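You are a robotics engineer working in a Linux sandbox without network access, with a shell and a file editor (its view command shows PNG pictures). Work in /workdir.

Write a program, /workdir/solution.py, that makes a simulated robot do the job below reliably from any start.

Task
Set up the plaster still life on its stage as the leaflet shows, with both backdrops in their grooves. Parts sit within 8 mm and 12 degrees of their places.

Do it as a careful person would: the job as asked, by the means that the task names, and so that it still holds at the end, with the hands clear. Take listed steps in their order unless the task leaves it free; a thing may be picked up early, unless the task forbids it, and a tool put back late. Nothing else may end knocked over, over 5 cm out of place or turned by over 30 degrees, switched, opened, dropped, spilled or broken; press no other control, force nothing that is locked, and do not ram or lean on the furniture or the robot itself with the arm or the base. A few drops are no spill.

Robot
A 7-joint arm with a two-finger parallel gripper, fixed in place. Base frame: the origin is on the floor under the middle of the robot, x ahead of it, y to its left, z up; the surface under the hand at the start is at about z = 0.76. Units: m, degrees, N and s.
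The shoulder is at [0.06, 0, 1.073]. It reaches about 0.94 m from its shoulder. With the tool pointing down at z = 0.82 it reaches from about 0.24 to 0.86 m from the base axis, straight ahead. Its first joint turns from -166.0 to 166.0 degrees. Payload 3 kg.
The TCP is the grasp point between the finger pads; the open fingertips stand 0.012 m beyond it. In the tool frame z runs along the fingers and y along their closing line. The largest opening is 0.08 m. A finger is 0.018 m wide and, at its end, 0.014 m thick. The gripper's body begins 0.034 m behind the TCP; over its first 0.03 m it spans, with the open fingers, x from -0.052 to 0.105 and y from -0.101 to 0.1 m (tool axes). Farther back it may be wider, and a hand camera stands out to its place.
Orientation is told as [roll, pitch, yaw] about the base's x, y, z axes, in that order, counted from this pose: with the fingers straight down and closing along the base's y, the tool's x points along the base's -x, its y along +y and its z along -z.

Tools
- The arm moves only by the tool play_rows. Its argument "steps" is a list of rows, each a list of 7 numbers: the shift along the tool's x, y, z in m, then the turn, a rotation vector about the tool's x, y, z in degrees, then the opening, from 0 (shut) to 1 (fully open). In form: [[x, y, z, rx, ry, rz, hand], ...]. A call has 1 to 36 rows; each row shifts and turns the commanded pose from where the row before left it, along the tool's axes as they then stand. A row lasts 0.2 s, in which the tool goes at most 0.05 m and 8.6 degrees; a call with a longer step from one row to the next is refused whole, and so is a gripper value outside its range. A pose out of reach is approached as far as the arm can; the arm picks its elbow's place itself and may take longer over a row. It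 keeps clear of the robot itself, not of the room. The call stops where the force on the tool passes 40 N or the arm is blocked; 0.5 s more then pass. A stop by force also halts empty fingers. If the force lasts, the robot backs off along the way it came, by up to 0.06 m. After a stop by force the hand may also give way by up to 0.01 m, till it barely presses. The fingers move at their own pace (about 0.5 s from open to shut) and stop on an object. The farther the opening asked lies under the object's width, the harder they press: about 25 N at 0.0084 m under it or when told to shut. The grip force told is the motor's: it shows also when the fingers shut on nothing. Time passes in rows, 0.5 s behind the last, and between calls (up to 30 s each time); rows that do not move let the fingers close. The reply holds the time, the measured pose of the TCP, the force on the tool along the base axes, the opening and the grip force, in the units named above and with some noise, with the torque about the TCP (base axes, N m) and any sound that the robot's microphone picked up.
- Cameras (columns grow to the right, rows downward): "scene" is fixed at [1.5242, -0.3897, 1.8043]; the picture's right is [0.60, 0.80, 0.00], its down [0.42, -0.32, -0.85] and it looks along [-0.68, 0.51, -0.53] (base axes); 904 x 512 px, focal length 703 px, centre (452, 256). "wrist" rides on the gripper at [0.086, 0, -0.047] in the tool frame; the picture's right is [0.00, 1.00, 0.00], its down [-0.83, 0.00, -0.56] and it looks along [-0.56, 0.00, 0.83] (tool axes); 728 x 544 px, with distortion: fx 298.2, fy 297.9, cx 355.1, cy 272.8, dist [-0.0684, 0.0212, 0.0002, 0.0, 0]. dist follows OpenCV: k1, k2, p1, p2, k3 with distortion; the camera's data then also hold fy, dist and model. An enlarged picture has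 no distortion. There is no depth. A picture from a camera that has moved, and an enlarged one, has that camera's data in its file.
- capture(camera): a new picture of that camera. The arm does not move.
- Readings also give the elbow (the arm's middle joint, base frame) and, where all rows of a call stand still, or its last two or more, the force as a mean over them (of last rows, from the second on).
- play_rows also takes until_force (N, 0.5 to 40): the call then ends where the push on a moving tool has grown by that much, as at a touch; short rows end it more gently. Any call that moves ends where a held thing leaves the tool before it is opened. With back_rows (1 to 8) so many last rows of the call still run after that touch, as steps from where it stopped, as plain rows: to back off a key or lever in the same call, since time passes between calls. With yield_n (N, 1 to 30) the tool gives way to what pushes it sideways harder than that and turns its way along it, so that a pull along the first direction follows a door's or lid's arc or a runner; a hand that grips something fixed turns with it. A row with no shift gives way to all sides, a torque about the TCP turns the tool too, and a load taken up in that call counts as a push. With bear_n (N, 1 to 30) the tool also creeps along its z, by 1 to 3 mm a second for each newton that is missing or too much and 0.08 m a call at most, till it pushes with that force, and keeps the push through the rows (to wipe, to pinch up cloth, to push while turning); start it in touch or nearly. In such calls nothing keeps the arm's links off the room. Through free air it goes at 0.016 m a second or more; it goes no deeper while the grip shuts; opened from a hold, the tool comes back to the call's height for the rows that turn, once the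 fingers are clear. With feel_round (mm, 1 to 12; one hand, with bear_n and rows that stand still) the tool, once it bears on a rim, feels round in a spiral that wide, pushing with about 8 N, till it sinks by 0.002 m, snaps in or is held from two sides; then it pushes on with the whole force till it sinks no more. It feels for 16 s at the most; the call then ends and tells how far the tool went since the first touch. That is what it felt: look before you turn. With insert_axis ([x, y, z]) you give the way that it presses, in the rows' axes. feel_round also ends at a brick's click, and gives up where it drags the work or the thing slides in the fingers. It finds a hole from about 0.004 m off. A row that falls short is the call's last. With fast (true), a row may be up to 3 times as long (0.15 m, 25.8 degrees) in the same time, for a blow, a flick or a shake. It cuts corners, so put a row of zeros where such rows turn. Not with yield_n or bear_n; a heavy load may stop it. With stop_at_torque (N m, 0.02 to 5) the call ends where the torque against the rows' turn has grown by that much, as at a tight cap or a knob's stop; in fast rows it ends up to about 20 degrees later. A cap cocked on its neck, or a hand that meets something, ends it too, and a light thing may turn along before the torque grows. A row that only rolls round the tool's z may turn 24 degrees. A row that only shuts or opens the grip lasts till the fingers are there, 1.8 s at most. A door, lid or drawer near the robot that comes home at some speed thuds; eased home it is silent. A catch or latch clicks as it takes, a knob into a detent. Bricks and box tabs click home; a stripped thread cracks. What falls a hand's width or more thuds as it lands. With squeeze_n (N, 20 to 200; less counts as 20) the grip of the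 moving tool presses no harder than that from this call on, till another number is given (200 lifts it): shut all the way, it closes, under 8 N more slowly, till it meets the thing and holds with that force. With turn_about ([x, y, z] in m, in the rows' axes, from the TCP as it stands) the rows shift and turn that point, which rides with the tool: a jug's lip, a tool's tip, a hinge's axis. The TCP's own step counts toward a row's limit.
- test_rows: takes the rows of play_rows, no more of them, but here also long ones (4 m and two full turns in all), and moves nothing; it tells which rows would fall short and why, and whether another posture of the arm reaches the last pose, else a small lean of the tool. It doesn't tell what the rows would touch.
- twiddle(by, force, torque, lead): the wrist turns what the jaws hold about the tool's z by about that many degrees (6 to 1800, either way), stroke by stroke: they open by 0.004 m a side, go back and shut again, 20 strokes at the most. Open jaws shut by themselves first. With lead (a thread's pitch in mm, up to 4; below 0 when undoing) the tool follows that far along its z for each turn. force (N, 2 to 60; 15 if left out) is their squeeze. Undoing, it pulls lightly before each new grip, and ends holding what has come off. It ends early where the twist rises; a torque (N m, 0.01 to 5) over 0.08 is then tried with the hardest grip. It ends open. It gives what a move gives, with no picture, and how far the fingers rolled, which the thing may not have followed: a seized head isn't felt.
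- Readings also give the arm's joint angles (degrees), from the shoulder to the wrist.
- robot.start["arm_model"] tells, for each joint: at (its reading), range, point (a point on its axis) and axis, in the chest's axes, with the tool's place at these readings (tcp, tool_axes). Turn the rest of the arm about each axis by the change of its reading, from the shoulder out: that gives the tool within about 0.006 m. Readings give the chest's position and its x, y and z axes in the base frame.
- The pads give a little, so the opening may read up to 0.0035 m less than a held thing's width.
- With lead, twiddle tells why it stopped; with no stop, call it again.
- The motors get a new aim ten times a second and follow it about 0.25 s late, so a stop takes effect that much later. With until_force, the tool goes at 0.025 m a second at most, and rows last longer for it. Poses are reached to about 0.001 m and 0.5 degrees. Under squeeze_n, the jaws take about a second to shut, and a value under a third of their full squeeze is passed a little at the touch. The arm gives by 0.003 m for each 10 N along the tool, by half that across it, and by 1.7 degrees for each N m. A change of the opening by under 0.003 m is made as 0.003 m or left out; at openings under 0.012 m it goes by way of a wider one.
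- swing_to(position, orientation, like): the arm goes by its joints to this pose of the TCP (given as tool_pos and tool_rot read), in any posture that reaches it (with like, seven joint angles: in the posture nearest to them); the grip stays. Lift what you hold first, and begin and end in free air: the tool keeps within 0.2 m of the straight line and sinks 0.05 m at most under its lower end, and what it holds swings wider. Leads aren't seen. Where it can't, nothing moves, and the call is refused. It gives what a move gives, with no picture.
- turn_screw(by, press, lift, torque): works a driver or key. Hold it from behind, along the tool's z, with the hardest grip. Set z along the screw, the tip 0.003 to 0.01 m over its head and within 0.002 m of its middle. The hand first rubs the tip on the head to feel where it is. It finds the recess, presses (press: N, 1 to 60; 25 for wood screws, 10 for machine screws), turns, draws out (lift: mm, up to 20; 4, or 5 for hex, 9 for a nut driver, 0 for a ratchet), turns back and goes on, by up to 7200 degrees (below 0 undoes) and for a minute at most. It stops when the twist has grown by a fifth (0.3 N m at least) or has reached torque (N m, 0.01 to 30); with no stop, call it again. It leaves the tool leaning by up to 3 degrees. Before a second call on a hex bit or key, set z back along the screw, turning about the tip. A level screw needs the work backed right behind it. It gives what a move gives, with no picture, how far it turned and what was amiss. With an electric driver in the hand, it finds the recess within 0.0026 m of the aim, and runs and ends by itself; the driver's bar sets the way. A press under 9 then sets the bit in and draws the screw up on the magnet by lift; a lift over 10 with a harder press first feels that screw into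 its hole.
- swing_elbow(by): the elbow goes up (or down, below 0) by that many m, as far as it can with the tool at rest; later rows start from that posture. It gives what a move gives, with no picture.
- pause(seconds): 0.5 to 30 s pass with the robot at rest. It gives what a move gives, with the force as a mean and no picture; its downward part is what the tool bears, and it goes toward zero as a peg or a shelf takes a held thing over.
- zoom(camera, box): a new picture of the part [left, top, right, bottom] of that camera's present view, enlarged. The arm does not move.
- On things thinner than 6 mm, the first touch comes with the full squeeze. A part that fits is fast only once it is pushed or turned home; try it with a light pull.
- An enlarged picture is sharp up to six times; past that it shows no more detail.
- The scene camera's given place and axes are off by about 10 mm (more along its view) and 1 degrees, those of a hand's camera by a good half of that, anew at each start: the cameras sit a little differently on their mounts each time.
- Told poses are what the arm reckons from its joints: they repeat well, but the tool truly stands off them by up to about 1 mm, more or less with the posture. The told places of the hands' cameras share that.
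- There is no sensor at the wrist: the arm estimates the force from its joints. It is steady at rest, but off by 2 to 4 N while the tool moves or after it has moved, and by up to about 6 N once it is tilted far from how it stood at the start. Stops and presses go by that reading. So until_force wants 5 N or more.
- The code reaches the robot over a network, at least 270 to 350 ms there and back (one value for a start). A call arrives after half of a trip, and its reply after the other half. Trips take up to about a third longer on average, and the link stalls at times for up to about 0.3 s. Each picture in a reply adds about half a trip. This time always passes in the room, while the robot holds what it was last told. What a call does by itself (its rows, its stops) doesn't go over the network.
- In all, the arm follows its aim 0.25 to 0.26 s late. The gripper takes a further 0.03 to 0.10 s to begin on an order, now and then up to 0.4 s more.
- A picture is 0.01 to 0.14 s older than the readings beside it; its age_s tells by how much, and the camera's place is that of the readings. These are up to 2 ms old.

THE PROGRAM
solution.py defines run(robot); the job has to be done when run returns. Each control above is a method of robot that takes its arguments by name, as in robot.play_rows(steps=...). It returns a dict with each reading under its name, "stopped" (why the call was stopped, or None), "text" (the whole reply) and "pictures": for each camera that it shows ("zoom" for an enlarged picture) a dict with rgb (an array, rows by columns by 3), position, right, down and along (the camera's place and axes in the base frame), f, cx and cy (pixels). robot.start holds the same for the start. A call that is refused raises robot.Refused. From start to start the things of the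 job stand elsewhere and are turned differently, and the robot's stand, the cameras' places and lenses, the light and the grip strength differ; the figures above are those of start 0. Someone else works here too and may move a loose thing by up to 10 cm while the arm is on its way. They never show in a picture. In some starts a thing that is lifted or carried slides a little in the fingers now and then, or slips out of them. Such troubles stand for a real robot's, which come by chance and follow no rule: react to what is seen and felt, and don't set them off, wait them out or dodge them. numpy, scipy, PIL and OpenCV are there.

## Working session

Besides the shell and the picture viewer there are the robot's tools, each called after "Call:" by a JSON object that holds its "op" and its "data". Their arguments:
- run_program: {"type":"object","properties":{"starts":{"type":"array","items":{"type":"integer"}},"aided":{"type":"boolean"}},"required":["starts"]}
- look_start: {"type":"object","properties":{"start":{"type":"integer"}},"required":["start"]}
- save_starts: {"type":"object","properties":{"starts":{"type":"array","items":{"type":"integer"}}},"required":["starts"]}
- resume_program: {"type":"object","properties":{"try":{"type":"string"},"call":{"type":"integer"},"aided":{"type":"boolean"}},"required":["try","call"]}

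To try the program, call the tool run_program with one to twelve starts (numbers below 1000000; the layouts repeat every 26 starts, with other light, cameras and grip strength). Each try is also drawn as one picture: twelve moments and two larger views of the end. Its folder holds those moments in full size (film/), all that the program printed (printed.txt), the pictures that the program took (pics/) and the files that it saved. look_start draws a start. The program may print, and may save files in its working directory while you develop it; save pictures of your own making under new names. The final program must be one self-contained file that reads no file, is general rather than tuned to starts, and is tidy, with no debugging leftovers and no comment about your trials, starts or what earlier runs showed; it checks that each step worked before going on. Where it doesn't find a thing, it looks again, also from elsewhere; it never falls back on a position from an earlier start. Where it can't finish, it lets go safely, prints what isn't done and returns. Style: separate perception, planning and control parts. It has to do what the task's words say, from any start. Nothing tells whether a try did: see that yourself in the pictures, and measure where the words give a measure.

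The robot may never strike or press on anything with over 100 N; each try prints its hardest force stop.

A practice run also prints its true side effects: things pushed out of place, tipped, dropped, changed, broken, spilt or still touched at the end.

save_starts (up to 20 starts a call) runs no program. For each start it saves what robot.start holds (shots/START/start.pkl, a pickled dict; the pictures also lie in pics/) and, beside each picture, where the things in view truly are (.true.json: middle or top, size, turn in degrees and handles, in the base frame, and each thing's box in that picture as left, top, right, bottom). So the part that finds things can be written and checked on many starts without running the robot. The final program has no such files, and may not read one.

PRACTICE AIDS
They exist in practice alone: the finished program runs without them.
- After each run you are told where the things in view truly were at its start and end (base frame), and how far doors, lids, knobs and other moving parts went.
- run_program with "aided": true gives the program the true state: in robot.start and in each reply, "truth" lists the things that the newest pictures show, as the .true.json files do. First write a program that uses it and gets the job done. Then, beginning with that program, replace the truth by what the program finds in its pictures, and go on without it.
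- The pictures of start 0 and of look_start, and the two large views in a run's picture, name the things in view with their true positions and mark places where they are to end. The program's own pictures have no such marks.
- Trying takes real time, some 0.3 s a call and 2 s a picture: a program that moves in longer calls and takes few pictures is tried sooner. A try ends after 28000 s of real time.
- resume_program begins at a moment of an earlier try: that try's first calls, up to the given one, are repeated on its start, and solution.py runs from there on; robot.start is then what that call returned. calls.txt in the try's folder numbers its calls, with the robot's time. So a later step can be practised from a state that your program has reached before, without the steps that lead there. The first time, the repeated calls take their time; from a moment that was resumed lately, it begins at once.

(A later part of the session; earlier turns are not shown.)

```bash
cd /workdir; cat src/10_geometry.py src/15_things.py src/20_vision.py
```

```text
# ======================================================================================
# Geometry
# ======================================================================================

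UP = np.array([0.0, 0.0, 1.0])
EX, EY, EZ = np.eye(3)


def unit(v):
    v = np.asarray(v, float)
    return v / np.maximum(np.linalg.norm(v, axis=-1, keepdims=True), 1e-12)


def turn(axis, degrees):
    """Rotation matrix (or a stack of them) about an axis."""
    angle = np.radians(np.asarray(degrees, float))[..., None]
    return Rotation.from_rotvec(unit(axis) * angle).as_matrix()


def rotation_vector(R):
    """The axis times the angle (radians) of a rotation matrix, or of each of a stack; for turns short of a half."""
    axis = (R - np.swapaxes(R, -1, -2))[..., [2, 0, 1], [1, 2, 0]] / 2
    cos = (np.trace(R, axis1=-2, axis2=-1)[..., None] - 1) / 2
    return unit(axis) * np.arctan2(np.linalg.norm(axis, axis=-1, keepdims=True), cos)


def pose(rotation=None, position=(0.0, 0.0, 0.0)):
    """4 x 4 pose (or a stack of them)."""
    rotation = np.eye(3) if rotation is None else np.asarray(rotation, float)
    position = np.asarray(position, float)
    T = np.zeros(np.broadcast_shapes(rotation.shape[:-2], position.shape[:-1]) + (4, 4))
    T[..., :3, :3], T[..., :3, 3], T[..., 3, 3] = rotation, position, 1.0
    return T


def flat_pose(x, y, z, yaw=0.0):
    return pose(turn(UP, yaw), (x, y, z))


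def inverse(T):
    Rt = np.swapaxes(T[..., :3, :3], -1, -2)
    return pose(Rt, -(Rt @ T[..., :3, 3:])[..., 0])


def apply(T, points):
    """Points (n, 3), or one point, carried by a pose or by each of a stack of poses."""
    points = np.asarray(points, float)
    if points.ndim == 1:
        return T[..., :3, :3] @ points + T[..., :3, 3]
    return points @ np.swapaxes(T[..., :3, :3], -1, -2) + T[..., None, :3, 3]


def shifted(T, shift):
    """The pose moved by a vector given in base axes."""
    return pose(T[..., :3, :3], T[..., :3, 3] + shift)


def turned_about(T, point, rotation):
    """The pose turned about a point by a rotation given in base axes."""
    return pose(rotation, point - rotation @ point) @ T


def nudge(six):
    """Small pose from a shift and a rotation vector."""
    return pose(Rotation.from_rotvec(six[3:]).as_matrix(), six[:3])


def yaw_of(T):
    return np.degrees(np.arctan2(T[..., 1, 0], T[..., 0, 0]))


def wrapped(degrees, period=360.0):
    return (degrees + period / 2) % period - period / 2


def angle_between(a, b):
    return np.degrees(np.arccos(np.clip(np.sum(unit(a) * unit(b), -1), -1, 1)))


def pose_gap(A, B):
    """Distance (m) and angle (degrees) between two poses."""
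    cos = (np.sum(A[..., :3, :3] * B[..., :3, :3], (-1, -2)) - 1) / 2
    return (np.linalg.norm(A[..., :3, 3] - B[..., :3, 3], axis=-1),
            np.degrees(np.arccos(np.clip(cos, -1, 1))))


def between(A, B, step, step_degrees):
    """Poses on the straight way from A (left out) to B, no farther apart than the steps."""
    distance, angle = pose_gap(A, B)
    n = max(1, int(np.ceil(max(distance / step, angle / step_degrees))))
    share = np.arange(1, n + 1)[:, None] / n
    spin = Rotation.from_matrix(A[:3, :3].T @ B[:3, :3]).as_rotvec()
    return pose(A[:3, :3] @ Rotation.from_rotvec(share * spin).as_matrix(),
                A[:3, 3] + share * (B[:3, 3] - A[:3, 3]))


def axes_from_z(z, x_hint):
    """Rotation with this z axis and its x axis as near to the hint as can be."""
    z = unit(z)
    y = unit(np.cross(z, x_hint))
    return np.stack([np.cross(y, z), y, np.broadcast_to(z, y.shape)], -1)


def ring(radius, z, n):
    a = np.arange(n) * 2 * np.pi / n
    return np.stack([radius * np.cos(a), radius * np.sin(a), np.full(n, z)], -1)


def grid(*ranges):
    """All combinations of the given values, one to a row."""
    return np.stack(np.meshgrid(*ranges, indexing="ij"), -1).reshape(-1, len(ranges)).astype(float)


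# ======================================================================================
# The shapes of the hand and of the things (m)
# ======================================================================================

CORNERS = grid([-1, 1], [-1, 1], [-1, 1])


class Blocks:
    """A set of boxes, each given by its pose and its half sizes."""

    def __init__(self, poses=(), halves=()):
        self.poses, self.halves = np.reshape(poses, (-1, 4, 4)), np.reshape(halves, (-1, 3))

    def __add__(self, other):
        return Blocks(np.concatenate([self.poses, other.poses]), np.concatenate([self.halves, other.halves]))

    def __getitem__(self, which):
        return Blocks(self.poses[which], self.halves[which])

    def moved(self, T):
        return Blocks(T @ self.poses, self.halves)

    def corners(self):
        return apply(self.poses, CORNERS * self.halves[:, None]).reshape(-1, 3)

    def distance(self, points):
        """From each point to the nearest box; negative inside one."""
        columns = np.reshape(points, (-1, 3)).T.astype(np.float32)
        nearest = np.ones(columns.shape[1], np.float32)
        for T, half in zip(inverse(self.poses).astype(np.float32), self.halves.astype(np.float32)):
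            out = np.abs(T[:3, :3] @ columns + T[:3, 3:]) - half[:, None]
            nearest = np.minimum(nearest, np.sqrt((np.maximum(out, 0) ** 2).sum(0)) + np.minimum(out.max(0), 0))
        return nearest.reshape(np.shape(points)[:-1])

    def crossed(self, eye, points):
        """Whether the line of sight to each point passes through a box."""
        columns = (np.reshape(points, (-1, 3)) - eye).T.astype(np.float32)
        hit = np.zeros(columns.shape[1], bool)
        for T, half in zip(inverse(self.poses), self.halves):
            start, way = apply(T, eye), T[:3, :3].astype(np.float32) @ columns + 1e-12
            a, b = ((limit - start).astype(np.float32)[:, None] / way for limit in (-half, half))
            enter, leave = np.minimum(a, b).max(0), np.maximum(a, b).min(0)
            hit |= (enter < leave) & (enter < 0.995) & (leave > 0)
        return hit.reshape(np.shape(points)[:-1])


def span(x, y, z):
    """The box between these limits, given in mm."""
    limits = np.sort(np.array([x, y, z], float), 1) / 1000
    return Blocks(pose(None, limits.mean(1)), np.diff(limits)[:, 0] / 2)


def slanted(axis, degrees, middle, half):
    """A turned box, given in mm."""
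    return Blocks(pose(turn(axis, degrees), np.array(middle) / 1000), np.array(half) / 1000)


FULL_OPENING = 0.08
FINGERTIP = 0.012
CAMERA_PLACE = np.array([0.086, 0.0, -0.047])
FINGER_BLOCKS = 6
BLOCKS_IN_VIEW = 7


def hand_blocks(opening):
    """The hand in the tool frame: fingers first, then its body, its camera and the wrist."""
    blocks = Blocks()
    for side in (1, -1):
        pad = opening * 500
        blocks += span((-9, 9), (side * pad, side * (pad + 14.5)), (-7, 12))
        blocks += slanted(EX, side * 31, (0, side * (pad + 15), -15), (10, 5.5, 13))
        blocks += span((-10.5, 10.5), (side * (pad + 10), side * (pad + 26.5)), (-34, -24))
    return (blocks + span((-19, 19), (-101, 101), (-62, -34)) + span((-23, 23), (-101, 106), (-112, -62))
            + span((-53, -19), (-17, 17), (-80, -43)) + slanted(EY, -34, (92, 0, -62), (14, 14, 18))
            + slanted(EY, -21, (55, 0, -83), (36, 6, 6)) + span((-42, 42), (-90, 46), (-160, -104)))


def rectangle(half_x, half_y, z=0.0):
    return np.array([[half_x, half_y, z], [-half_x, half_y, z], [-half_x, -half_y, z], [half_x, -half_y, z]])


TABLE = 0.76

# The frames of the stage and of the cast board lie in the middle of their tops.
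STAGE = span((-120, 120), (-85, 85), (-18, 0))
BOARD = span((-160, 160), (-95, 95), (-16, 0))
STAGE_TOP = TABLE + 0.018
BOARD_TOP = TABLE + 0.016
BASES = {"stage": STAGE, "board": BOARD}
GROOVE_DEPTH = 0.012
GROOVE_HALF_WIDTH = 0.0023
GROOVE_END_PLAY = 0.0007
LINE_HALF_WIDTH = 0.0007
BOARD_POCKET = np.array([0.12, -0.047, 0.0])
MARKS = {"cube": flat_pose(-0.0481, 0.0229, 0, 30), "tube": flat_pose(0.0621, 0.0289, 0),
         "prism": flat_pose(0.012, -0.0442, 0)}

# The leaflet's frame lies in the middle of its foot; the sheet leans back along y.
LEAFLET_LEAN = 28.0
LEAFLET_SHEET = slanted(EX, -LEAFLET_LEAN, turn(EX, -LEAFLET_LEAN) @ [0, 1, 148.5], (210, 1, 148.5))
LEAFLET = slanted(EX, -LEAFLET_LEAN, turn(EX, -LEAFLET_LEAN) @ [0, 20, 148.5], (210, 20, 148.5))

# A backdrop's frame lies in its middle, with x along its width and z along its height.
Backdrop = namedtuple("Backdrop", "half material on_stage on_board")
BACKDROPS = {
    "wide backdrop": Backdrop(np.array([0.1, 0.002, 0.07]), "grey",
                              flat_pose(0.0081, 0.0749, 0.058), flat_pose(-0.045, 0.076, 0.058)),
    "narrow backdrop": Backdrop(np.array([0.065, 0.002, 0.07]), "navy",
                                flat_pose(-0.108, 0.0009, 0.058, 90), flat_pose(0.078, 0.038, 0.058)),
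}

# A plaster part's frame lies half way up its axis, z.
BALL_RADIUS = 0.022
BORE_RADIUS = 0.013
VERTICES = {
    "cube": CORNERS * 0.024,
    "tube": np.vstack([ring(0.021, 0.034, 32), ring(0.021, -0.034, 32)]),
    "cone": np.vstack([ring(0.022, -0.04, 32), [[0, 0, 0.04]]]),
    "ball": np.vstack([ring(BALL_RADIUS * np.cos(a), BALL_RADIUS * np.sin(a), 16)
                       for a in np.radians(np.arange(-90, 91, 22.5))]),
    "prism": np.vstack([ring(0.024, 0.026, 6), ring(0.024, -0.026, 6)]),
}
PARTS = tuple(VERTICES)
HALF_HEIGHT = {**{name: v[:, 2].max() for name, v in VERTICES.items()},
               **{name: backdrop.half[2] for name, backdrop in BACKDROPS.items()}}

# Where each thing belongs in the stage's frame, in the order of the leaflet's steps.
PLACES = {
    **{name: backdrop.on_stage for name, backdrop in BACKDROPS.items()},
    "cube": shifted(MARKS["cube"], 0.024 * UP),
    "tube": shifted(MARKS["tube"], 0.034 * UP),
    "cone": shifted(MARKS["cube"], 0.088 * UP),
    "ball": shifted(MARKS["tube"], (0.068 + np.sqrt(BALL_RADIUS ** 2 - BORE_RADIUS ** 2)) * UP),
    "prism": shifted(MARKS["prism"], 0.026 * UP),
}
RESTS_ON = {"cone": "cube", "ball": "tube"}


# ======================================================================================
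# Perception: pictures, and fitting the edges of a known shape to them
# ======================================================================================

def ramp(x, zero, one):
    return np.clip((x - zero) / (one - zero), 0, 1)


def told_pose(picture):
    axes = np.stack([picture["right"], picture["down"], picture["along"]], 1)
    return pose(Rotation.from_matrix(axes).as_matrix(), picture["position"])


class Camera:
    """What is learnt about the hand camera.

    Its told poses are the tool's pose times the mount, plus a shift in base axes; truly it sits off
    the mount by the error. Neutral is the warmth of white, level the brightness of the stage."""

    def __init__(self, picture, tool):
        told = told_pose(picture)
        self.mount = pose(tool[:3, :3].T @ told[:3, :3], CAMERA_PLACE)
        self.shift = told[:3, 3] - apply(tool, CAMERA_PLACE)
        self.error = np.eye(4)
        self.neutral, self.level = 0.1, 70.0
        self.f, self.centre = picture["f"], np.array([picture["cx"], picture["cy"]])
        self.size = np.array(picture["rgb"].shape[1::-1])

    def learn_mount(self, views):
        """Tells the mount from the shift, given views with the tool turned in different ways."""
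        A = np.vstack([np.hstack([v.tool[:3, :3], np.eye(3)]) for v in views] + [0.3 * np.eye(3, 6)])
        b = np.concatenate([v.told[:3, 3] - v.tool[:3, 3] for v in views] + [0.3 * CAMERA_PLACE])
        place, self.shift = np.split(np.linalg.lstsq(A, b, rcond=None)[0], 2)
        spin = Rotation.from_matrix([v.tool[:3, :3].T @ v.told[:3, :3] for v in views]).mean()
        self.mount = pose(spin.as_matrix(), place)


class View:
    """One picture of the hand camera, freed of distortion, with the hand masked out."""

    def __init__(self, picture, camera, tool, opening):
        self.camera, self.tool = camera, tool
        self.f, self.centre = picture["f"], np.array([picture["cx"], picture["cy"]])
        self.told = told_pose(picture)
        rgb = picture["rgb"]
        if np.any(picture.get("dist", 0)):
            ideal = np.array([[self.f, 0, self.centre[0]], [0, self.f, self.centre[1]], [0, 0, 1]])
            real = ideal.copy()
            real[1, 1] = picture.get("fy", self.f)
            rgb = cv2.undistort(rgb, real, np.asarray(picture["dist"], float), None, ideal)
        self.rgb = rgb
        self.clear = self._outside_hand(opening)
        self._layers = {}

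    @property
    def pose(self):
        return shifted(self.told, -self.camera.shift) @ self.camera.error

    @property
    def tool_then(self):
        """The tool's pose at the moment of the picture."""
        return shifted(self.told, -self.camera.shift) @ inverse(self.camera.mount)

    @property
    def eye(self):
        return self.pose[:3, 3]

    def project(self, points):
        T = self.pose
        local = (points - T[:3, 3]) @ T[:3, :3]
        return self.centre + self.f * local[..., :2] / np.maximum(local[..., 2:], 1e-3)

    def _outside_hand(self, opening):
        mask = np.ones(self.rgb.shape[:2], np.uint8)
        blocks = hand_blocks(opening)
        for k in range(BLOCKS_IN_VIEW):
            corners = apply(self.tool @ blocks.poses[k], CORNERS * (blocks.halves[k] + 0.002))
            pixels = np.clip(self.project(corners), -20000, 20000).astype(np.int32)
            cv2.fillConvexPoly(mask, cv2.convexHull(pixels), 0)
        return mask

    def colour_terms(self):
        """Smoothed picture, its warmth (log of red over blue) and its brightness."""
        smooth = cv2.GaussianBlur(self.rgb.astype(np.float32), (0, 0), 0.7)
        return smooth, np.log((smooth[..., 0] + 6) / (smooth[..., 2] + 6)), smooth.mean(2)

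    def layer(self, material):
        """Red, green, blue and how much each pixel looks like the material."""
        key = (material, self.camera.neutral)
        if key not in self._layers:
            smooth, warmth, light = self.colour_terms()
            likeness = MATERIALS[material](warmth - self.camera.neutral, light / self.camera.level)
            if len(self._layers) > 3:
                self._layers.pop(next(iter(self._layers)))
            self._layers[key] = np.dstack([smooth, likeness]).astype(np.float32)
        return self._layers[key]

    def patches(self, material):
        """Numbers, from 1 up, the patches that have the material's colour and no edge across them; the rest is 0."""
        layer = self.layer(material)
        light = cv2.GaussianBlur(np.log(layer[..., :3].mean(2) + 10), (0, 0), 1.0)
        plain = (cv2.morphologyEx(light, cv2.MORPH_GRADIENT, np.ones((3, 3))) < 0.06) & (layer[..., 3] > 0.5)
        return cv2.connectedComponents(plain * self.clear, connectivity=4)[1].astype(np.float32)

    def sample(self, image, points, blend=cv2.INTER_LINEAR):
        """The image's values where the points appear; zero outside of it."""
        pixels = self.project(points).reshape(-1, 2).astype(np.float32)
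        padded = np.zeros((len(pixels) // 1024 + 1, 1024, 2), np.float32)
        padded.reshape(-1, 2)[:len(pixels)] = pixels
        values = cv2.remap(image, padded, None, blend)
        return values.reshape((-1,) + image.shape[2:])[:len(pixels)].reshape(points.shape[:-1] + image.shape[2:])

    def sees(self, points, screens=None):
        """Which points lie in the picture, behind neither the hand nor any of the screens."""
        seen = self.sample(self.clear, points) > 0
        if screens is not None:
            seen &= ~screens.crossed(self.eye, points)
        return seen

    def likeness(self, material, points):
        return self.sample(self.layer(material), points)[..., 3]


def printed(warm, light):
    """Colourless and full of fine detail."""
    plain = ramp(np.abs(warm), 0.35, 0.2)
    detail = np.abs(light - cv2.GaussianBlur(light, (0, 0), 2.5)) * cv2.erode(plain, np.ones((5, 5)))
    return plain * ramp(cv2.GaussianBlur(detail, (0, 0), 6), 0.03, 0.08)


def plaster(warm, light):
    """Light and colourless; in the shade it is dimmer and a little warmer."""
    bright = ramp(light * np.exp(3.5 * np.clip(warm, -0.15, 0.12)), 0.85, 1.1)
    return bright * ramp(warm, 0.31, 0.2) * ramp(warm, -0.3, -0.2)


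def shaded_plaster(warm, light):
    """Between the backdrops, plaster may be as dim as they are."""
    return np.maximum(plaster(warm, light), 0.7 * ramp(warm, 0.4, 0.28) * ramp(warm, -0.3, -0.2) * ramp(light, 0.3, 0.5))


def unshaded(warm, light):
    """The warmth that a dark surface would have outside of the shade."""
    return warm + 0.2 * np.log(np.clip(light, 0.3, 1.0))


MATERIALS = {
    "print": printed,
    "cloth": lambda warm, light: ramp(warm, 0.6, 0.9),
    "wood": lambda warm, light: ramp(warm, 0.14, 0.26) * ramp(warm, 0.8, 0.6),
    "plaster": plaster,
    "shaded plaster": shaded_plaster,
    "lit plaster": lambda warm, light: plaster(warm, light) * (0.4 + 0.6 * ramp(light, 1.2, 1.7)),
    "slate": lambda warm, light: ramp(unshaded(warm, light), 0.15, 0) * ramp(warm, -0.5, -0.35) * ramp(light, 1.7, 1.3),
    "navy": lambda warm, light: ramp(warm, -0.2, -0.33),
    "grey": lambda warm, light: ramp(unshaded(warm, light), 0.28, 0.16) * ramp(warm, -0.32, -0.2) * ramp(light, 2.3, 1.9),
    "paper": lambda warm, light: ramp(warm, 0.3, 0.18) * ramp(warm, -0.3, -0.15) * ramp(light, 0.9, 1.3),
}

SMOOTH, SHARP, PAINTED = range(3)


class Outline:
    """Points along a shape's edges, each with its direction and the normals of its two faces.

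    For a painted edge the second normal points from its light side to its dark side."""

    def __init__(self, material, spacing):
        self.material, self.spacing = material, spacing
        self.rows = np.zeros((0, 14))

    def add_edge(self, a, b, normal, other, kind):
        a, b = np.asarray(a, float), np.asarray(b, float)
        length = np.linalg.norm(b - a)
        n = max(1, int(round(length / self.spacing)))
        points = a + (np.arange(n)[:, None] + 0.5) / n * (b - a)
        rest = np.concatenate([unit(b - a), normal, other, [length / n, kind]])
        self.rows = np.vstack([self.rows, np.hstack([points, np.tile(rest, (n, 1))])])

    def add_solid(self, vertices, creases=True):
        """A convex body; without creases, only its silhouette counts."""
        hull = ConvexHull(vertices)
        normals = hull.equations[:, :3]
        for i, neighbours in enumerate(hull.neighbors):
            for k, j in enumerate(neighbours):
                bend = angle_between(normals[i], normals[j])
                if i < j and bend > 0.5:
                    a, b = vertices[np.delete(hull.simplices[i], k)]
                    self.add_edge(a, b, normals[i], normals[j], SHARP if creases and bend > 25 else SMOOTH)
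        return self

    def add_patch(self, corners, normal, dark):
        """A flat polygon that is darker, or lighter, than what lies round it."""
        for a, b in zip(corners, np.roll(corners, -1, 0)):
            out = unit(np.cross(b - a, normal))
            out *= np.sign(out @ (a - corners.mean(0)))
            self.add_edge(a, b, normal, -out if dark else out, PAINTED)
        return self

    def visible(self, T, eye):
        """The edge points that show from the eye, for a stack of poses.

        Gives each one's pose number, place, normal across the line of sight, length and kind;
        points on the silhouette count as SMOOTH."""
        rows, kind = self.rows, self.rows[:, 13]
        sight = apply(inverse(T), eye)[:, None] - rows[:, :3]
        front = np.sum(sight * rows[:, 6:9], -1) > 0
        other = np.sum(sight * rows[:, 9:12], -1) > 0
        rim = (front != other) & (kind != PAINTED)
        k, i = np.nonzero(rim | (front & ((kind == PAINTED) | (other & (kind == SHARP)))))
        across = np.cross(rows[i, 3:6], unit(sight[k, i]))
        length = rows[i, 12] * np.linalg.norm(across, axis=1)
        out = rows[i, 9:12] + rows[i, 6:9] * (kind[i, None] != PAINTED)
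        across = unit(across) * np.where(np.sum(across * out, 1, keepdims=True) < 0, -1, 1)
        R = T[k, :3, :3]
        return (k, np.einsum("nij,nj->ni", R, rows[i, :3]) + T[k, :3, 3], np.einsum("nij,nj->ni", R, across),
                length, np.where(rim[k, i], SMOOTH, kind[i]))


class BallOutline:
    """The silhouette of a ball."""

    def __init__(self, material, radius):
        self.material, self.radius, self.circle = material, radius, ring(1.0, 0.0, 40)

    def visible(self, T, eye):
        sight = eye - T[:, :3, 3]
        sin = self.radius / np.linalg.norm(sight, axis=1)[:, None, None]
        frame = pose(axes_from_z(sight, [0.6, 0.8, 0.0]))
        normals = (apply(frame, self.circle) * np.sqrt(1 - np.minimum(sin, 1) ** 2) + sin * unit(sight)[:, None])
        k = np.repeat(np.arange(len(T)), len(self.circle))
        normals = normals.reshape(-1, 3)
        length = np.full(len(k), 2 * np.pi * self.radius / len(self.circle))
        return k, T[k, :3, 3] + self.radius * normals, normals, length, np.full(len(k), SMOOTH)


Matches = namedtuple("Matches", "pose_number point normal length offset strength")


def match_edges(view, outline, T, reach, screens=None):
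    """For each visible edge point, how far across it the picture shows that edge, and how clearly."""
    found = outline.visible(T, view.eye)
    seen = view.sees(found[1], screens)
    k, points, normals, length, kind = (a[seen] for a in found)
    if len(k) == 0:
        return Matches(k, points, normals, length, length, length)
    pixel = np.median((points - view.eye) @ view.pose[:3, 2]) / view.f
    step = max(reach / 8, 0.8 * pixel)
    n = max(2, int(np.ceil(reach / step)))
    offsets = np.arange(-n - 3, n + 4) * step
    profile = view.sample(view.layer(outline.material), points[:, None] + offsets[:, None] * normals[:, None])
    colour, likeness = profile[..., :3], profile[..., 3]
    drop = colour[:, 1:-3] - colour[:, 3:-1]
    change = np.sqrt(np.einsum("nkc,nkc->nk", drop, drop) / 3)
    painted = kind == PAINTED
    change[painted] = np.maximum(drop[painted].mean(2), 0)
    left, middle, right = change[:, :-2], change[:, 1:-1], change[:, 2:]
    contrast = middle / (colour[:, 3:-3, 1] + 25)
    inside, outside = likeness[:, :-6], likeness[:, 6:]
    fits = np.where((kind == SMOOTH)[:, None], inside * (1 - 0.25 * outside), 0.8 * np.minimum(inside, outside))
    fits[painted] = 1
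    strength = fits * contrast ** 2 / (contrast ** 2 + 0.005) * ((middle >= left) & (middle > right))
    liking = strength * np.sqrt(np.minimum(contrast, 0.4)) * np.exp(-(offsets[3:-3] / (n * step)) ** 2)
    best = (np.arange(len(k)), liking.argmax(1))
    bend = np.minimum(left[best] - 2 * middle[best] + right[best], -1e-6)
    offset = offsets[3:-3][best[1]] + step * np.clip(0.5 * (left[best] - right[best]) / bend, -0.5, 0.5)
    return Matches(k, points, normals, length, offset, strength[best])


FREE = np.eye(6)
ON_LEVEL = FREE[[0, 1, 5]]


def fit_poses(outlines, T, views, reaches, freedom=FREE, screens=None):
    """Moves each of a stack of poses till the edges of a thing's outlines lie on those in the views.

    The rows of freedom are the shifts and turns (base axes, about the shape's middle) allowed."""
    T = np.array(T).reshape(-1, 4, 4)
    damping = freedom @ np.diag([1e-3] * 3 + [2e-6] * 3) @ freedom.T
    for reach in reaches:
        each = [match_edges(view, outline, T, reach, screens) for view in views for outline in outlines]
        m = Matches(*map(np.concatenate, zip(*each)))
        k = m.pose_number
        J = np.hstack([m.normal, np.cross(m.point - T[k, :3, 3], m.normal)]) @ freedom.T
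        summing = csr_matrix((m.length * m.strength, (k, np.arange(len(k)))), (len(T), len(k)))
        move = np.zeros((len(T), len(freedom)))
        for scale in (0.6 * reach, 0.3 * reach, 0.2 * reach):
            miss = m.offset - np.sum(J * move[k], 1)
            Jw = J / (1 + (miss[:, None] / scale) ** 2)
            normal = summing @ (Jw[:, :, None] * J[:, None]).reshape(len(k), len(freedom) ** 2)
            right = summing @ (Jw * m.offset[:, None])
            move = np.linalg.solve(normal.reshape(-1, *damping.shape) + damping, right[..., None])[..., 0]
        move = move @ freedom
        T = pose(Rotation.from_rotvec(move[:, 3:]).as_matrix() @ T[:, :3, :3], T[:, :3, 3] + move[:, :3])
    return T


def edge_support(outlines, T, views, tolerance=0.001, screens=None):
    """For each pose, the share (0 to 1) of the thing's visible edges that the views bear out."""
    T = np.reshape(T, (-1, 4, 4))
    borne, total = np.zeros(len(T)), np.full(len(T), 0.02)
    for view, outline in product(views, outlines):
        slack = max(tolerance, np.linalg.norm(T[0, :3, 3] - view.eye) / view.f)
        m = match_edges(view, outline, T, 2 * slack, screens)
        borne += np.bincount(m.pose_number, m.length * m.strength * np.exp(-0.5 * (m.offset / slack) ** 2), len(T))
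        total += np.bincount(m.pose_number, m.length, len(T))
    return borne / total


def best_fit(outlines, T, views, reaches, freedom=FREE, screens=None):
    """Fits many first guesses, dropping the worse ones on the way; gives the best and its support."""
    T = np.reshape(T, (-1, 4, 4))
    for i in range(0, len(reaches), 2):
        T = fit_poses(outlines, T, views, reaches[i:i + 2], freedom, screens)
        tolerance = max(0.001, reaches[i:i + 2][-1] / 4)
        support = edge_support(outlines, T, views, tolerance, screens)
        order = np.argsort(-support)
        T = T[order[:max(2, len(T) // 3)]]
    return T[0], support[order[0]]
```

```bash
cd /workdir; cat src/30_finding.py src/40_kinematics.py
```

```text
# ======================================================================================
# Perception: finding the things
# ======================================================================================

COARSE = (0.02, 0.015, 0.01, 0.007, 0.004, 0.003, 0.002, 0.002)
FINE = (0.005, 0.003, 0.002, 0.0015)


def stage_outline():
    outline = Outline("slate", 0.005).add_solid(STAGE.corners())
    for backdrop in BACKDROPS.values():
        slot = rectangle(backdrop.half[0] + GROOVE_END_PLAY, GROOVE_HALF_WIDTH, -backdrop.on_stage[2, 3])
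        outline.add_patch(apply(backdrop.on_stage, slot), UP, dark=True)
    for out in (LINE_HALF_WIDTH, -LINE_HALF_WIDTH):
        for name, corners in (("cube", rectangle(0.0259 + out, 0.0259 + out)), ("tube", ring(0.023 + out, 0, 36)),
                              ("prism", ring(0.0261 + out / np.cos(np.pi / 6), 0, 6))):
            outline.add_patch(apply(MARKS[name], corners), UP, dark=out < 0)
    return outline


def part_outline(name, material):
    if name == "ball":
        return BallOutline(material, BALL_RADIUS)
    outline = Outline(material, 0.006 if name in ("cube", "prism") else 0.009).add_solid(VERTICES[name])
    for z in (1, -1) if name == "tube" else ():
        outline.add_patch(ring(BORE_RADIUS, z * HALF_HEIGHT[name], 20), z * UP, dark=True)
    return outline


OUTLINES = {
    "stage": [stage_outline()],
    "board": [Outline("wood", 0.01).add_solid(BOARD.corners())],
    "leaflet": [Outline("paper", 0.01).add_solid(LEAFLET_SHEET.corners())],
    **{name: [Outline(backdrop.material, 0.006).add_solid(CORNERS * backdrop.half, creases=False)]
       for name, backdrop in BACKDROPS.items()},
    **{name: [part_outline(name, "plaster")] for name in PARTS},
}
SHADED_OUTLINES = {name: [part_outline(name, "shaded plaster")] for name in PARTS}


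def backdrop_in(base, name):
    """A backdrop's pose in the frame of the stage or of the cast board."""
    return BACKDROPS[name].on_stage if base == "stage" else BACKDROPS[name].on_board


def gauge_colours(camera, view):
    """First guess of the colour cast and the gain, from the light things in a wide picture."""
    _, warmth, light = view.colour_terms()
    bright = (light > np.percentile(light, 60)) & (warmth < 0.7) & (view.clear > 0)
    camera.neutral = float(np.median(warmth[bright])) - 0.06
    camera.level = 0.5 * float(np.percentile(light, 90))


def gauge_colours_on_stage(camera, stage, views):
    """The colour cast and the gain, from the stage's own colour."""
    points = apply(stage, grid(np.linspace(-0.09, 0.1, 12), np.linspace(-0.07, 0.06, 9), [0]))
    warmth, light = zip(*([np.median(v.sample(term, points)[v.sees(points)]) for term in v.colour_terms()[1:]]
                          for v in views if v.sees(points).any()))
    camera.neutral, camera.level = float(np.median(warmth)) + 0.15, float(np.median(light))


def search_level(views, probes, height, count):
    """The likeliest poses of a thing that stands level, anywhere within the arm's reach.

    A probe is a material and the points of the thing's frame where it should show."""
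    cell, size, border = 0.01, 220, 45
    xy = (grid(np.arange(size), np.arange(size)) - size / 2) * cell
    maps = {}
    for material, points in probes:
        for z in np.unique(points[:, 2].round(3)):
            plane = np.column_stack([xy, np.full(len(xy), height + z)])
            seen = np.array([v.sees(plane) for v in views])
            likeness = np.array([v.likeness(material, plane) for v in views])
            mean = (likeness * seen).sum(0) / np.maximum(seen.sum(0), 1)
            maps[material, z] = np.pad(mean.reshape(size, size).astype(np.float32), border)
    yaws = np.arange(0, 360, 6.0)
    scores = np.ones((len(yaws), size, size), np.float32)
    for score, yaw in zip(scores, yaws):
        for material, points in probes:
            cells = np.round(points @ turn(UP, yaw).T / cell).astype(int) + border
            score *= 0.1 + sum(maps[material, z][i:i + size, j:j + size]
                               for (i, j, _), z in zip(cells, points[:, 2].round(3))) / len(points)
    peaks = np.flatnonzero(scores == ndimage.maximum_filter(scores, 7, mode="wrap"))
    turns, cells = np.divmod(peaks[np.argsort(-scores.ravel()[peaks])[:count]], size * size)
    return pose(turn(UP, yaws[turns]), np.column_stack([xy[cells], np.full(len(cells), height)]))


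def slab_probes(material, half_x, half_y):
    inside = grid(np.linspace(-1, 1, 7) * (half_x - 0.012), np.linspace(-1, 1, 5) * (half_y - 0.012), [0])
    around = grid(np.linspace(-1, 1, 9), np.linspace(-1, 1, 7), [0])
    around = around[np.abs(around).max(1) == 1] * [half_x + 0.015, half_y + 0.015, 0]
    return [(material, inside), ("cloth", around)]


def jolts(shift, yaws=(0,)):
    """Small level moves, to start a fit from."""
    moves = grid([0, -shift, shift], [0, -shift, shift], [0], yaws)
    return pose(turn(UP, moves[:, 3]), moves[:, :3])


def find_base(base, standing, views, screens=None, near=None):
    """The stage or the cast board, with the named backdrops in it: anywhere, and also round where it is expected."""
    outlines = OUTLINES[base]
    probes = slab_probes(outlines[0].material, *BASES[base].halves[0, :2])
    for name in standing:
        half, material, T = BACKDROPS[name].half, BACKDROPS[name].material, backdrop_in(base, name)
        probes.append((material, apply(T, grid(np.linspace(-0.7, 0.7, 5), [0], [-0.4, 0.1, 0.6]) * half)))
        outlines = outlines + [Outline(material, 0.01).add_solid(apply(T, CORNERS * half), creases=False)]
    guesses = search_level(views, probes, TABLE + 2 * BASES[base].halves[0, 2], 8)
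    guesses = [guesses, guesses @ pose(turn(UP, 180)), guesses[:3, None] @ jolts(0.015, [-5, 5])]
    if near is not None:
        guesses.append(near @ jolts(0.025))
    guesses = np.concatenate([np.reshape(T, (-1, 4, 4)) for T in guesses])
    if near is not None:
        guesses = guesses[pose_gap(guesses, near)[1] < 100]
    return best_fit(outlines, guesses, views, COARSE, ON_LEVEL, screens)


def follow_base(base, T, views, screens):
    """Fits the stage or the cast board near this pose. A fit farther off has to be clearly better, and good."""
    near, near_support = best_fit(OUTLINES[base], T, views, FINE + (0.001,), ON_LEVEL, screens)
    guesses = T @ np.concatenate([jolts(0.007), jolts(0.025)[1:]])
    far, far_support = best_fit(OUTLINES[base], guesses, views, COARSE[2:] + (0.001,), ON_LEVEL, screens)
    if far_support < 1.25 * near_support:
        return near, near_support
    return far, far_support * (far_support > 0.5) * (pose_gap(T, far)[0] < 0.015)


def find_leaflet(views):
    """The leaflet, which stands facing the robot's side of the table."""
    lean = turn(EX, -LEAFLET_LEAN)
    sheet = grid(np.linspace(-0.19, 0.19, 9), [0], [0.03, 0.09, 0.15, 0.21, 0.27]) @ lean.T
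    around = np.vstack([grid(np.linspace(-0.2, 0.2, 9), [0], [-0.02, 0.325]),
                        grid([-0.235, 0.235], [0], [0.03, 0.09, 0.15, 0.21, 0.27])]) @ lean.T
    guesses = search_level(views, [("print", sheet), ("cloth", around)], TABLE, 30)
    facing = np.sum(guesses[:, :2, 1] * guesses[:, :2, 3], 1) > 0
    guesses = guesses[facing][:12] if facing.any() else guesses
    return best_fit(OUTLINES["leaflet"], guesses, views, (0.04, 0.03) + COARSE, ON_LEVEL)


def fill(material, points, views, screens):
    """The share of the points in the open that show the material."""
    return np.concatenate([v.likeness(material, points)[v.sees(points, screens)] for v in views] + [[0.0]]).mean()


def face_points(name):
    return grid(np.linspace(-0.85, 0.85, 6), [0], np.linspace(-0.75, 0.85, 5)) * BACKDROPS[name].half


def backdrop_fill(name, T, views, screens):
    return ramp(fill(BACKDROPS[name].material, apply(T, face_points(name)), views, screens), 0.45, 0.75)


def fit_in_slot(name, slot, views, screens):
    """A backdrop that stands at a groove: seated in it, with either end still up, or on top; and its support.

    It is given upright, however it leans in the groove's play."""
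    cocked = np.degrees(GROOVE_DEPTH / (2 * BACKDROPS[name].half[0]))
    leans = pose(turn(EX, [-2, 0, 2]), np.outer([1, 0, -1], 0.002 * EY))
    freedom = np.vstack([ON_LEVEL, np.append(np.zeros(3), slot[:3, 0])])
    fits = []
    for tip, rise, starts in ((0, 0, [0]), (cocked, 0.5, [-0.003, -0.012]), (-cocked, 0.5, [0.003, 0.012]), (0, 1, [0])):
        seat = slot @ pose(turn(EY, tip), rise * GROOVE_DEPTH * UP)
        guesses = shifted(seat, np.outer(starts, slot[:3, 0]))[:, None] @ leans
        T, support = best_fit(OUTLINES[name], guesses, views, (0.007,) + FINE + (0.0015,), freedom, screens)
        along, across, _ = apply(inverse(slot), T[:3, 3])
        support *= ramp(abs(across), 0.012, 0.008) * ramp(abs(along) / (0.02 if rise else 0.004), 1.6, 1)
        if rise == 1:
            fits.append((support, flat_pose(*T[:3, 3], yaw_of(T)), T, support))
        elif rise:
            fits.append((support, shifted(seat, along * slot[:3, 0]), T, support))
        else:
            fits.append((1.2 * support, seat, T, support))
    _, upright, T, support = max(fits, key=lambda fit: fit[0])
    trace("seat", name, np.array([f[3] for f in fits]), (inverse(slot) @ T)[:3, 3] * 1000)
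    return upright, support * backdrop_fill(name, T, views, screens)


def fit_loose_backdrop(name, guesses, stage, views, screens, solids):
    """The best fit of a backdrop that is in no groove, and its support.

    It has to rest on something, and must not cover marks of the stage that show."""
    half = BACKDROPS[name].half
    fits = fit_poses(OUTLINES[name], guesses, views, COARSE, FREE, screens)
    supports = edge_support(OUTLINES[name], fits, views, 0.001, screens)
    marks = [(view, match_edges(view, OUTLINES["stage"][0], stage[None], 0.002, screens)) for view in views]
    for k, T in enumerate(fits):
        cover = Blocks(T, half + [-0.008, 0.002, -0.008])
        covered = np.concatenate([m.strength[cover.crossed(view.eye, m.point)] for view, m in marks] + [np.zeros(30)])
        gap = solids.distance(apply(T, grid(np.linspace(-1, 1, 15), [0], np.linspace(-1, 1, 11)) * half)).min()
        supports[k] *= (ramp(covered.mean(), 0.35, 0.15) * backdrop_fill(name, T, views, screens)
                        * ramp(shown(name, T, views, screens), 0.7, 1.4)
                        * ramp(gap + GROOVE_DEPTH * (abs(T[2, 1]) < 0.1), -0.009, -0.004) * ramp(gap, 0.011, 0.006))
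    return fits[np.argmax(supports)], supports.max()


def loose_backdrop_guesses(name, views, centre, radius, screens):
    """Poses near the centre, standing, leaning or lying, at which a backdrop would fill a plain patch of a view."""
    half, material, cell = BACKDROPS[name].half, BACKDROPS[name].material, 0.012
    steps, heights = np.arange(-radius - 0.13, radius + 0.13, cell), TABLE + np.arange(0.002, 0.24, cell)
    points, shape = grid(centre[0] + steps, centre[1] + steps, heights), (len(steps), len(steps), len(heights))
    seen = np.array([view.sees(points, screens) for view in views])
    likeness = np.array([view.likeness(material, points) for view in views])
    coloured = ((likeness * seen).sum(0) / np.maximum(seen.sum(0), 1)) ** 3
    likely = (coloured > 0.5) & (np.linalg.norm((points - centre)[:, :2], axis=1) < radius) & (seen.sum(0) > 1)
    rim = grid(np.linspace(-1, 1, 6), [0], np.linspace(-1, 1, 5))
    face, rim = face_points(name), rim[np.abs(rim).max(1) == 1] * (half + 0.016)
    weights = np.append(np.full(len(face), 1 / len(face)), np.full(len(rim), -0.7 / len(rim)))
    yaw, lean, roll = grid(np.arange(0, 360, 12), np.arange(0, 91, 15), [0, 90]).T
    attitudes = turn(UP, yaw) @ turn(EX, lean) @ turn(EY, roll)
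    offsets = np.round(np.vstack([face, rim]) @ np.swapaxes(attitudes, 1, 2) / cell).astype(int)
    guesses = []
    for view, in_view in zip(views, seen):
        patch = view.sample(view.patches(material), points, cv2.INTER_NEAREST).astype(int) * in_view
        sizes = np.bincount(patch[likely], minlength=2)
        for number in [number for number in np.argsort(-sizes)[:4] if number and sizes[number] > 25]:
            volume = (coloured * np.where(in_view, patch == number, 0.6)).reshape(shape)
            middles = np.flatnonzero(likely & (patch == number))
            best = []
            for R, offset in zip(attitudes, offsets):
                at = middles[np.abs(points[middles, 2] - np.abs(R[2]) @ half - BOARD_TOP) < 0.02]
                if len(at):
                    cells = np.array(np.unravel_index(at, shape))[..., None] + offset.T[:, None]
                    scores = volume.ravel()[np.ravel_multi_index(cells, shape, mode="clip")] @ weights
                    best.append((scores.max(), pose(R, points[at[np.argmax(scores)]])))
            guesses += sorted(best, key=lambda guess: -guess[0])[:10]
    return np.reshape([T for _, T in sorted(guesses, key=lambda guess: -guess[0])], (-1, 4, 4))


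def calibrate(camera, stage, views):
    """Finds the error of the camera's mount from several views of the stage; gives its pose and support."""
    camera.learn_mount(views)
    outlines = OUTLINES["stage"]
    sightings = []
    for view in views:
        T, _ = best_fit(outlines, stage @ jolts(0.014), [view], COARSE[1:5], FREE[[0, 1, 2, 5]])
        T, support = best_fit(outlines, T, [view], COARSE[3:] + (0.001,))
        if support > 0.45:
            sightings.append((view, inverse(view.pose) @ T))
    if len(sightings) < 4:
        return stage, 0.0
    for scale in (0.02, 0.004, 0.001, 0.0004, 0.0004):
        rows, offsets, weights = [], [], []
        for view, sighting in sightings:
            seen = view.pose @ sighting
            m = match_edges(view, outlines[0], seen[None], 0.001)
            expected = apply(stage @ inverse(seen), m.point)
            R = view.pose[:3, :3]
            of_stage = np.hstack([m.normal, np.cross(expected - stage[:3, 3], m.normal)]) @ ON_LEVEL.T
            rows.append(np.hstack([of_stage, -m.normal @ R, -np.cross(m.point - view.eye, m.normal) @ R]))
            offsets.append(m.offset + np.sum((m.point - expected) * m.normal, 1))
            weights.append(m.length * m.strength)
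        J, offset, weight = map(np.concatenate, (rows, offsets, weights))
        Jw = J * (weight / (1 + (offset / scale) ** 2))[:, None]
        move = np.linalg.solve(Jw.T @ J + np.diag([1e-4, 1e-4, 1e-6] + [3e-4] * 3 + [1e-5] * 3), Jw.T @ offset)
        stage = pose(turn(UP, np.degrees(move[2])) @ stage[:3, :3], stage[:3, 3] + [move[0], move[1], 0])
        camera.error = camera.error @ nudge(move[3:])
    return stage, edge_support(outlines, stage, views)[0]


def plaster_spots(views, centre, radius, screens, solids):
    """Places near the centre where every view shows a patch of plaster with something else round it; best first."""
    cell = 0.006
    steps = np.arange(-radius, radius, cell)
    heights = TABLE + np.array([0.02, 0.034, 0.048, 0.07, 0.09])
    points = grid(centre[0] + steps, centre[1] + steps, heights)
    cores, contrasts = [], []
    for view in views:
        scale = view.f / max((np.append(centre[:2], BOARD_TOP) - view.eye) @ view.pose[:3, 2], 0.1)
        bore = cv2.getStructuringElement(cv2.MORPH_ELLIPSE, (int(BORE_RADIUS * scale) * 2 + 3,) * 2)
        white = view.layer("lit plaster")[..., 3]
        white = cv2.morphologyEx(cv2.medianBlur(white, 5), cv2.MORPH_CLOSE, bore)
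        core = view.sample(cv2.GaussianBlur(white, (0, 0), 0.007 * scale), points)
        wide = view.sample(cv2.blur(white, (int(0.1 * scale),) * 2), points)
        seen = view.sees(points, screens)
        cores.append(np.where(seen, core, np.nan))
        contrasts.append(np.where(seen, core - wide, np.nan))
    seen = np.isfinite(cores).sum(0)
    core = np.nansum(cores, 0) / np.maximum(seen, 1)
    score = core ** 3 * np.nansum(contrasts, 0) / (seen + 1) * (solids.distance(points) > 0.012)
    score = score.reshape(len(steps), len(steps), len(heights))
    peaks = np.flatnonzero((score == ndimage.maximum_filter(score, (9, 9, 7))) & (score > 0.03))
    return points[peaks[np.argsort(-score.ravel()[peaks])]]


def leaning(tilt, count):
    """Rotations that lean the z axis by this much, toward evenly spread sides."""
    return turn(UP, np.arange(count) * 360 / count) @ turn(EY, tilt)


def spun(rotations, degrees):
    return np.concatenate([rotations @ turn(UP, d) for d in degrees])


ATTITUDES = {
    "cube": np.concatenate([spun(leaning(0, 1), (0, 22, 45, 67)), spun(leaning(24, 8), (0, 30, 60))]),
    "tube": np.concatenate([leaning(0, 1), leaning(25, 6), leaning(55, 10), leaning(90, 16)[:8]]),
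    "cone": np.concatenate([leaning(0, 1), leaning(25, 8), leaning(65, 8), leaning(105, 14)]),
    "ball": leaning(0, 1),
    "prism": spun(np.concatenate([leaning(0, 1), leaning(25, 6), leaning(90, 16)[:8]]), (0, 30)),
}


def surface_points(vertices):
    """Points spread over a part's surface, drawn in a little."""
    hull, spread = ConvexHull(vertices), np.random.default_rng(0)
    faces = vertices[hull.simplices]
    areas = np.linalg.norm(np.cross(faces[:, 1] - faces[:, 0], faces[:, 2] - faces[:, 0]), axis=1)
    faces = faces[spread.choice(len(faces), 300, p=areas / areas.sum())]
    points = np.sum(faces * spread.dirichlet([1, 1, 1], len(faces))[..., None], 1)
    return points - 0.003 * unit(points - points.mean(0))


BODIES = {name: surface_points(vertices) for name, vertices in VERTICES.items()}


def shown(name, T, views, screens):
    """How many views' worth of a thing's edges lie in the open."""
    total = 0.0
    for view in views:
        _, points, _, length, _ = OUTLINES[name][0].visible(T[None], view.eye)
        total += length @ view.sees(points, screens) / length.sum()
    return total


def plaster_support(name, T, views, screens, solids):
    """How well a part at this pose is borne out: by its edges, by plaster all over it, and by resting on something.

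    Less is asked of it in the shade of a backdrop, where one of its sides is dark."""
    backdrops = screens[screens.halves.min(1) < 0.003]
    shade = ramp(backdrops.distance(np.append(T[:2, 3], TABLE + 0.12)), 0.065, 0.045)
    filled = fill("plaster", apply(T, BODIES[name]), views, screens) + 0.2 * shade
    gap = solids.distance(apply(T, VERTICES[name])).min()
    edges = edge_support(OUTLINES[name], T, views, 0.001, screens)[0] * (1 + 0.25 * shade)
    return edges * ramp(filled, 0.45, 0.85) * ramp(gap, 0.012, 0.004) * ramp(gap, -0.014, -0.006)


def identify_part(spot, views, screens, solids):
    """The part, lying any way, that fits a spot of plaster best: its name, pose and support."""
    fits = []
    for name, R in ATTITUDES.items():
        T, _ = best_fit(OUTLINES[name], pose(R, spot - R @ BODIES[name].mean(0)), views, COARSE, FREE, screens)
        seen = ramp(shown(name, T, views, screens), 0.7, 1.7)
        fits.append((name, T, seen * plaster_support(name, T, views, screens, solids)))
    return max(fits, key=lambda fit: fit[2])


def follow_part(name, T, views, screens, solids, freedom=FREE):
    """Fits a part that should be near this pose; gives its pose and support."""
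    guesses = shifted(T, jolts(0.006)[:, :3, 3])
    T, _ = best_fit(OUTLINES[name], guesses, views, COARSE[3:] + (0.0015,), freedom, screens)
    return T, plaster_support(name, T, views, screens, solids)


def follow_staged_part(name, T, views, screens):
    """Fits a part that should stand upright on the stage near this pose, maybe in deep shade."""
    T, edges = best_fit(SHADED_OUTLINES[name], T @ jolts(0.006), views, COARSE[3:] + (0.0015,), ON_LEVEL, screens)
    return T, edges * ramp(fill("plaster", apply(T, BODIES[name]), views, screens), 0.15, 0.35)


def shows_cloth(view, points):
    """Whether the view shows the table's cloth at each of the points."""
    red, green, blue = np.log(view.sample(cv2.GaussianBlur(view.rgb, (0, 0), view.f / 130), points) + 6.0).T
    return view.sees(points) & (green - blue > 0.45) & (red - green > 0.1) & (red - green < 0.8)


# ======================================================================================
# Planning: the arm's kinematics
# ======================================================================================

STRETCHED_ELBOW = 32.0


def unmirrored(q):
    """Joint angles for the same posture that have the third joint within a quarter turn of zero."""
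    if abs(q[2]) <= 90:
        return q
    return np.concatenate([[wrapped(q[0] + 180), -q[1], wrapped(q[2] + 180)], q[3:]])


class Kinematics:
    """Forward and inverse kinematics of the arm, for many poses at once."""

    def __init__(self, start):
        model = start["arm_model"]
        chest = pose(np.array(start["chest axes"]).T, start["chest position"])
        self.at = np.array(model["at"])
        self.low, self.high = np.array(model["range"]).T
        self.points = apply(chest, model["point"])
        self.axes = unit(np.array(model["axis"]) @ chest[:3, :3].T)
        tool_axes = Rotation.from_matrix(np.array(model["tool_axes"]).T).as_matrix()
        self.tool = chest @ pose(tool_axes, model["tcp"])
        self.shoulder = self.points[1]
        self.cross = np.array([np.cross(np.eye(3), a) for a in self.axes])

    def outward(self, points):
        """The level direction from the shoulder to each point."""
        return unit((points - self.shoulder) * [1, 1, 0])

    def forward(self, q):
        """Tool poses, joint points and joint axes for joint angles (n, 7)."""
        angle = np.radians(np.atleast_2d(q) - self.at)
        sin, cos = np.sin(angle)[..., None, None], np.cos(angle)[..., None, None]
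        turns = np.eye(3) + sin * self.cross + (1 - cos) * (self.cross @ self.cross)
        moves = pose(turns, self.points - (turns @ self.points[..., None])[..., 0])
        for i in range(1, 7):
            moves[:, i] = moves[:, i - 1] @ moves[:, i]
        points, axes = ((moves[..., :3, :3] @ vectors[..., None])[..., 0] for vectors in (self.points, self.axes))
        return moves[:, -1] @ self.tool, points + moves[..., :3, 3], axes

    def _first_guess(self, T):
        out = T[:, :3, 3] - 0.2 * T[:, :3, 2] - self.shoulder
        q = np.tile([0.0, 20.0, 0.0, 100.0, 0.0, 60.0, 0.0], (len(T), 1))
        q[:, 0] = np.degrees(np.arctan2(out[:, 1], out[:, 0]))
        rest = np.swapaxes(self.forward(q)[0][:, :3, :3], 1, 2) @ T[:, :3, :3]
        q[:, 6] = np.degrees(np.arctan2(rest[:, 1, 0] - rest[:, 0, 1], rest[:, 0, 0] + rest[:, 1, 1]))
        return q

    def solve(self, T, guess=None):
        """Elbow-up joint angles for the poses, and the degrees to spare at the tightest joint.

        The spare is negative where a pose is out of reach."""
        T = T.reshape(-1, 4, 4)
        q = self._first_guess(T) if guess is None else np.array(np.broadcast_to(guess, (len(T), 7)))
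        low, high = self.low.copy(), self.high
        low[3] = STRETCHED_ELBOW
        for step in range(16):
            now, points, axes = self.forward(q)
            spin = rotation_vector(T[:, :3, :3] @ np.swapaxes(now[:, :3, :3], 1, 2))
            error = np.hstack([T[:, :3, 3] - now[:, :3, 3], 0.3 * spin])[..., None]
            Jt = np.concatenate([np.cross(axes, now[:, None, :3, 3] - points), 0.3 * axes], 2)
            J = np.swapaxes(Jt, 1, 2)
            wish = np.zeros((len(T), 7, 1))
            if step < 11:
                wish[:, 2, 0] = -0.5 * np.radians(q[:, 2])
            dq = wish + Jt @ np.linalg.solve(J @ Jt + 2e-4 * np.eye(6), error - J @ wish)
            dq = np.degrees(dq[..., 0])
            q += dq * np.minimum(1, 25 / np.maximum(np.abs(dq).max(1, keepdims=True), 1e-9))
            q[:, :6] = np.clip(q[:, :6], low[:6], high[:6])
        middle = (low[6] + high[6]) / 2
        if guess is None:
            q[:, 6] = middle + wrapped(q[:, 6] - middle)
        spare = np.minimum(q - low, high - q).min(1)
        miss = np.linalg.norm(error[..., 0], axis=1)
        return q, np.where(miss < 0.001, spare, -1000 * miss)
```

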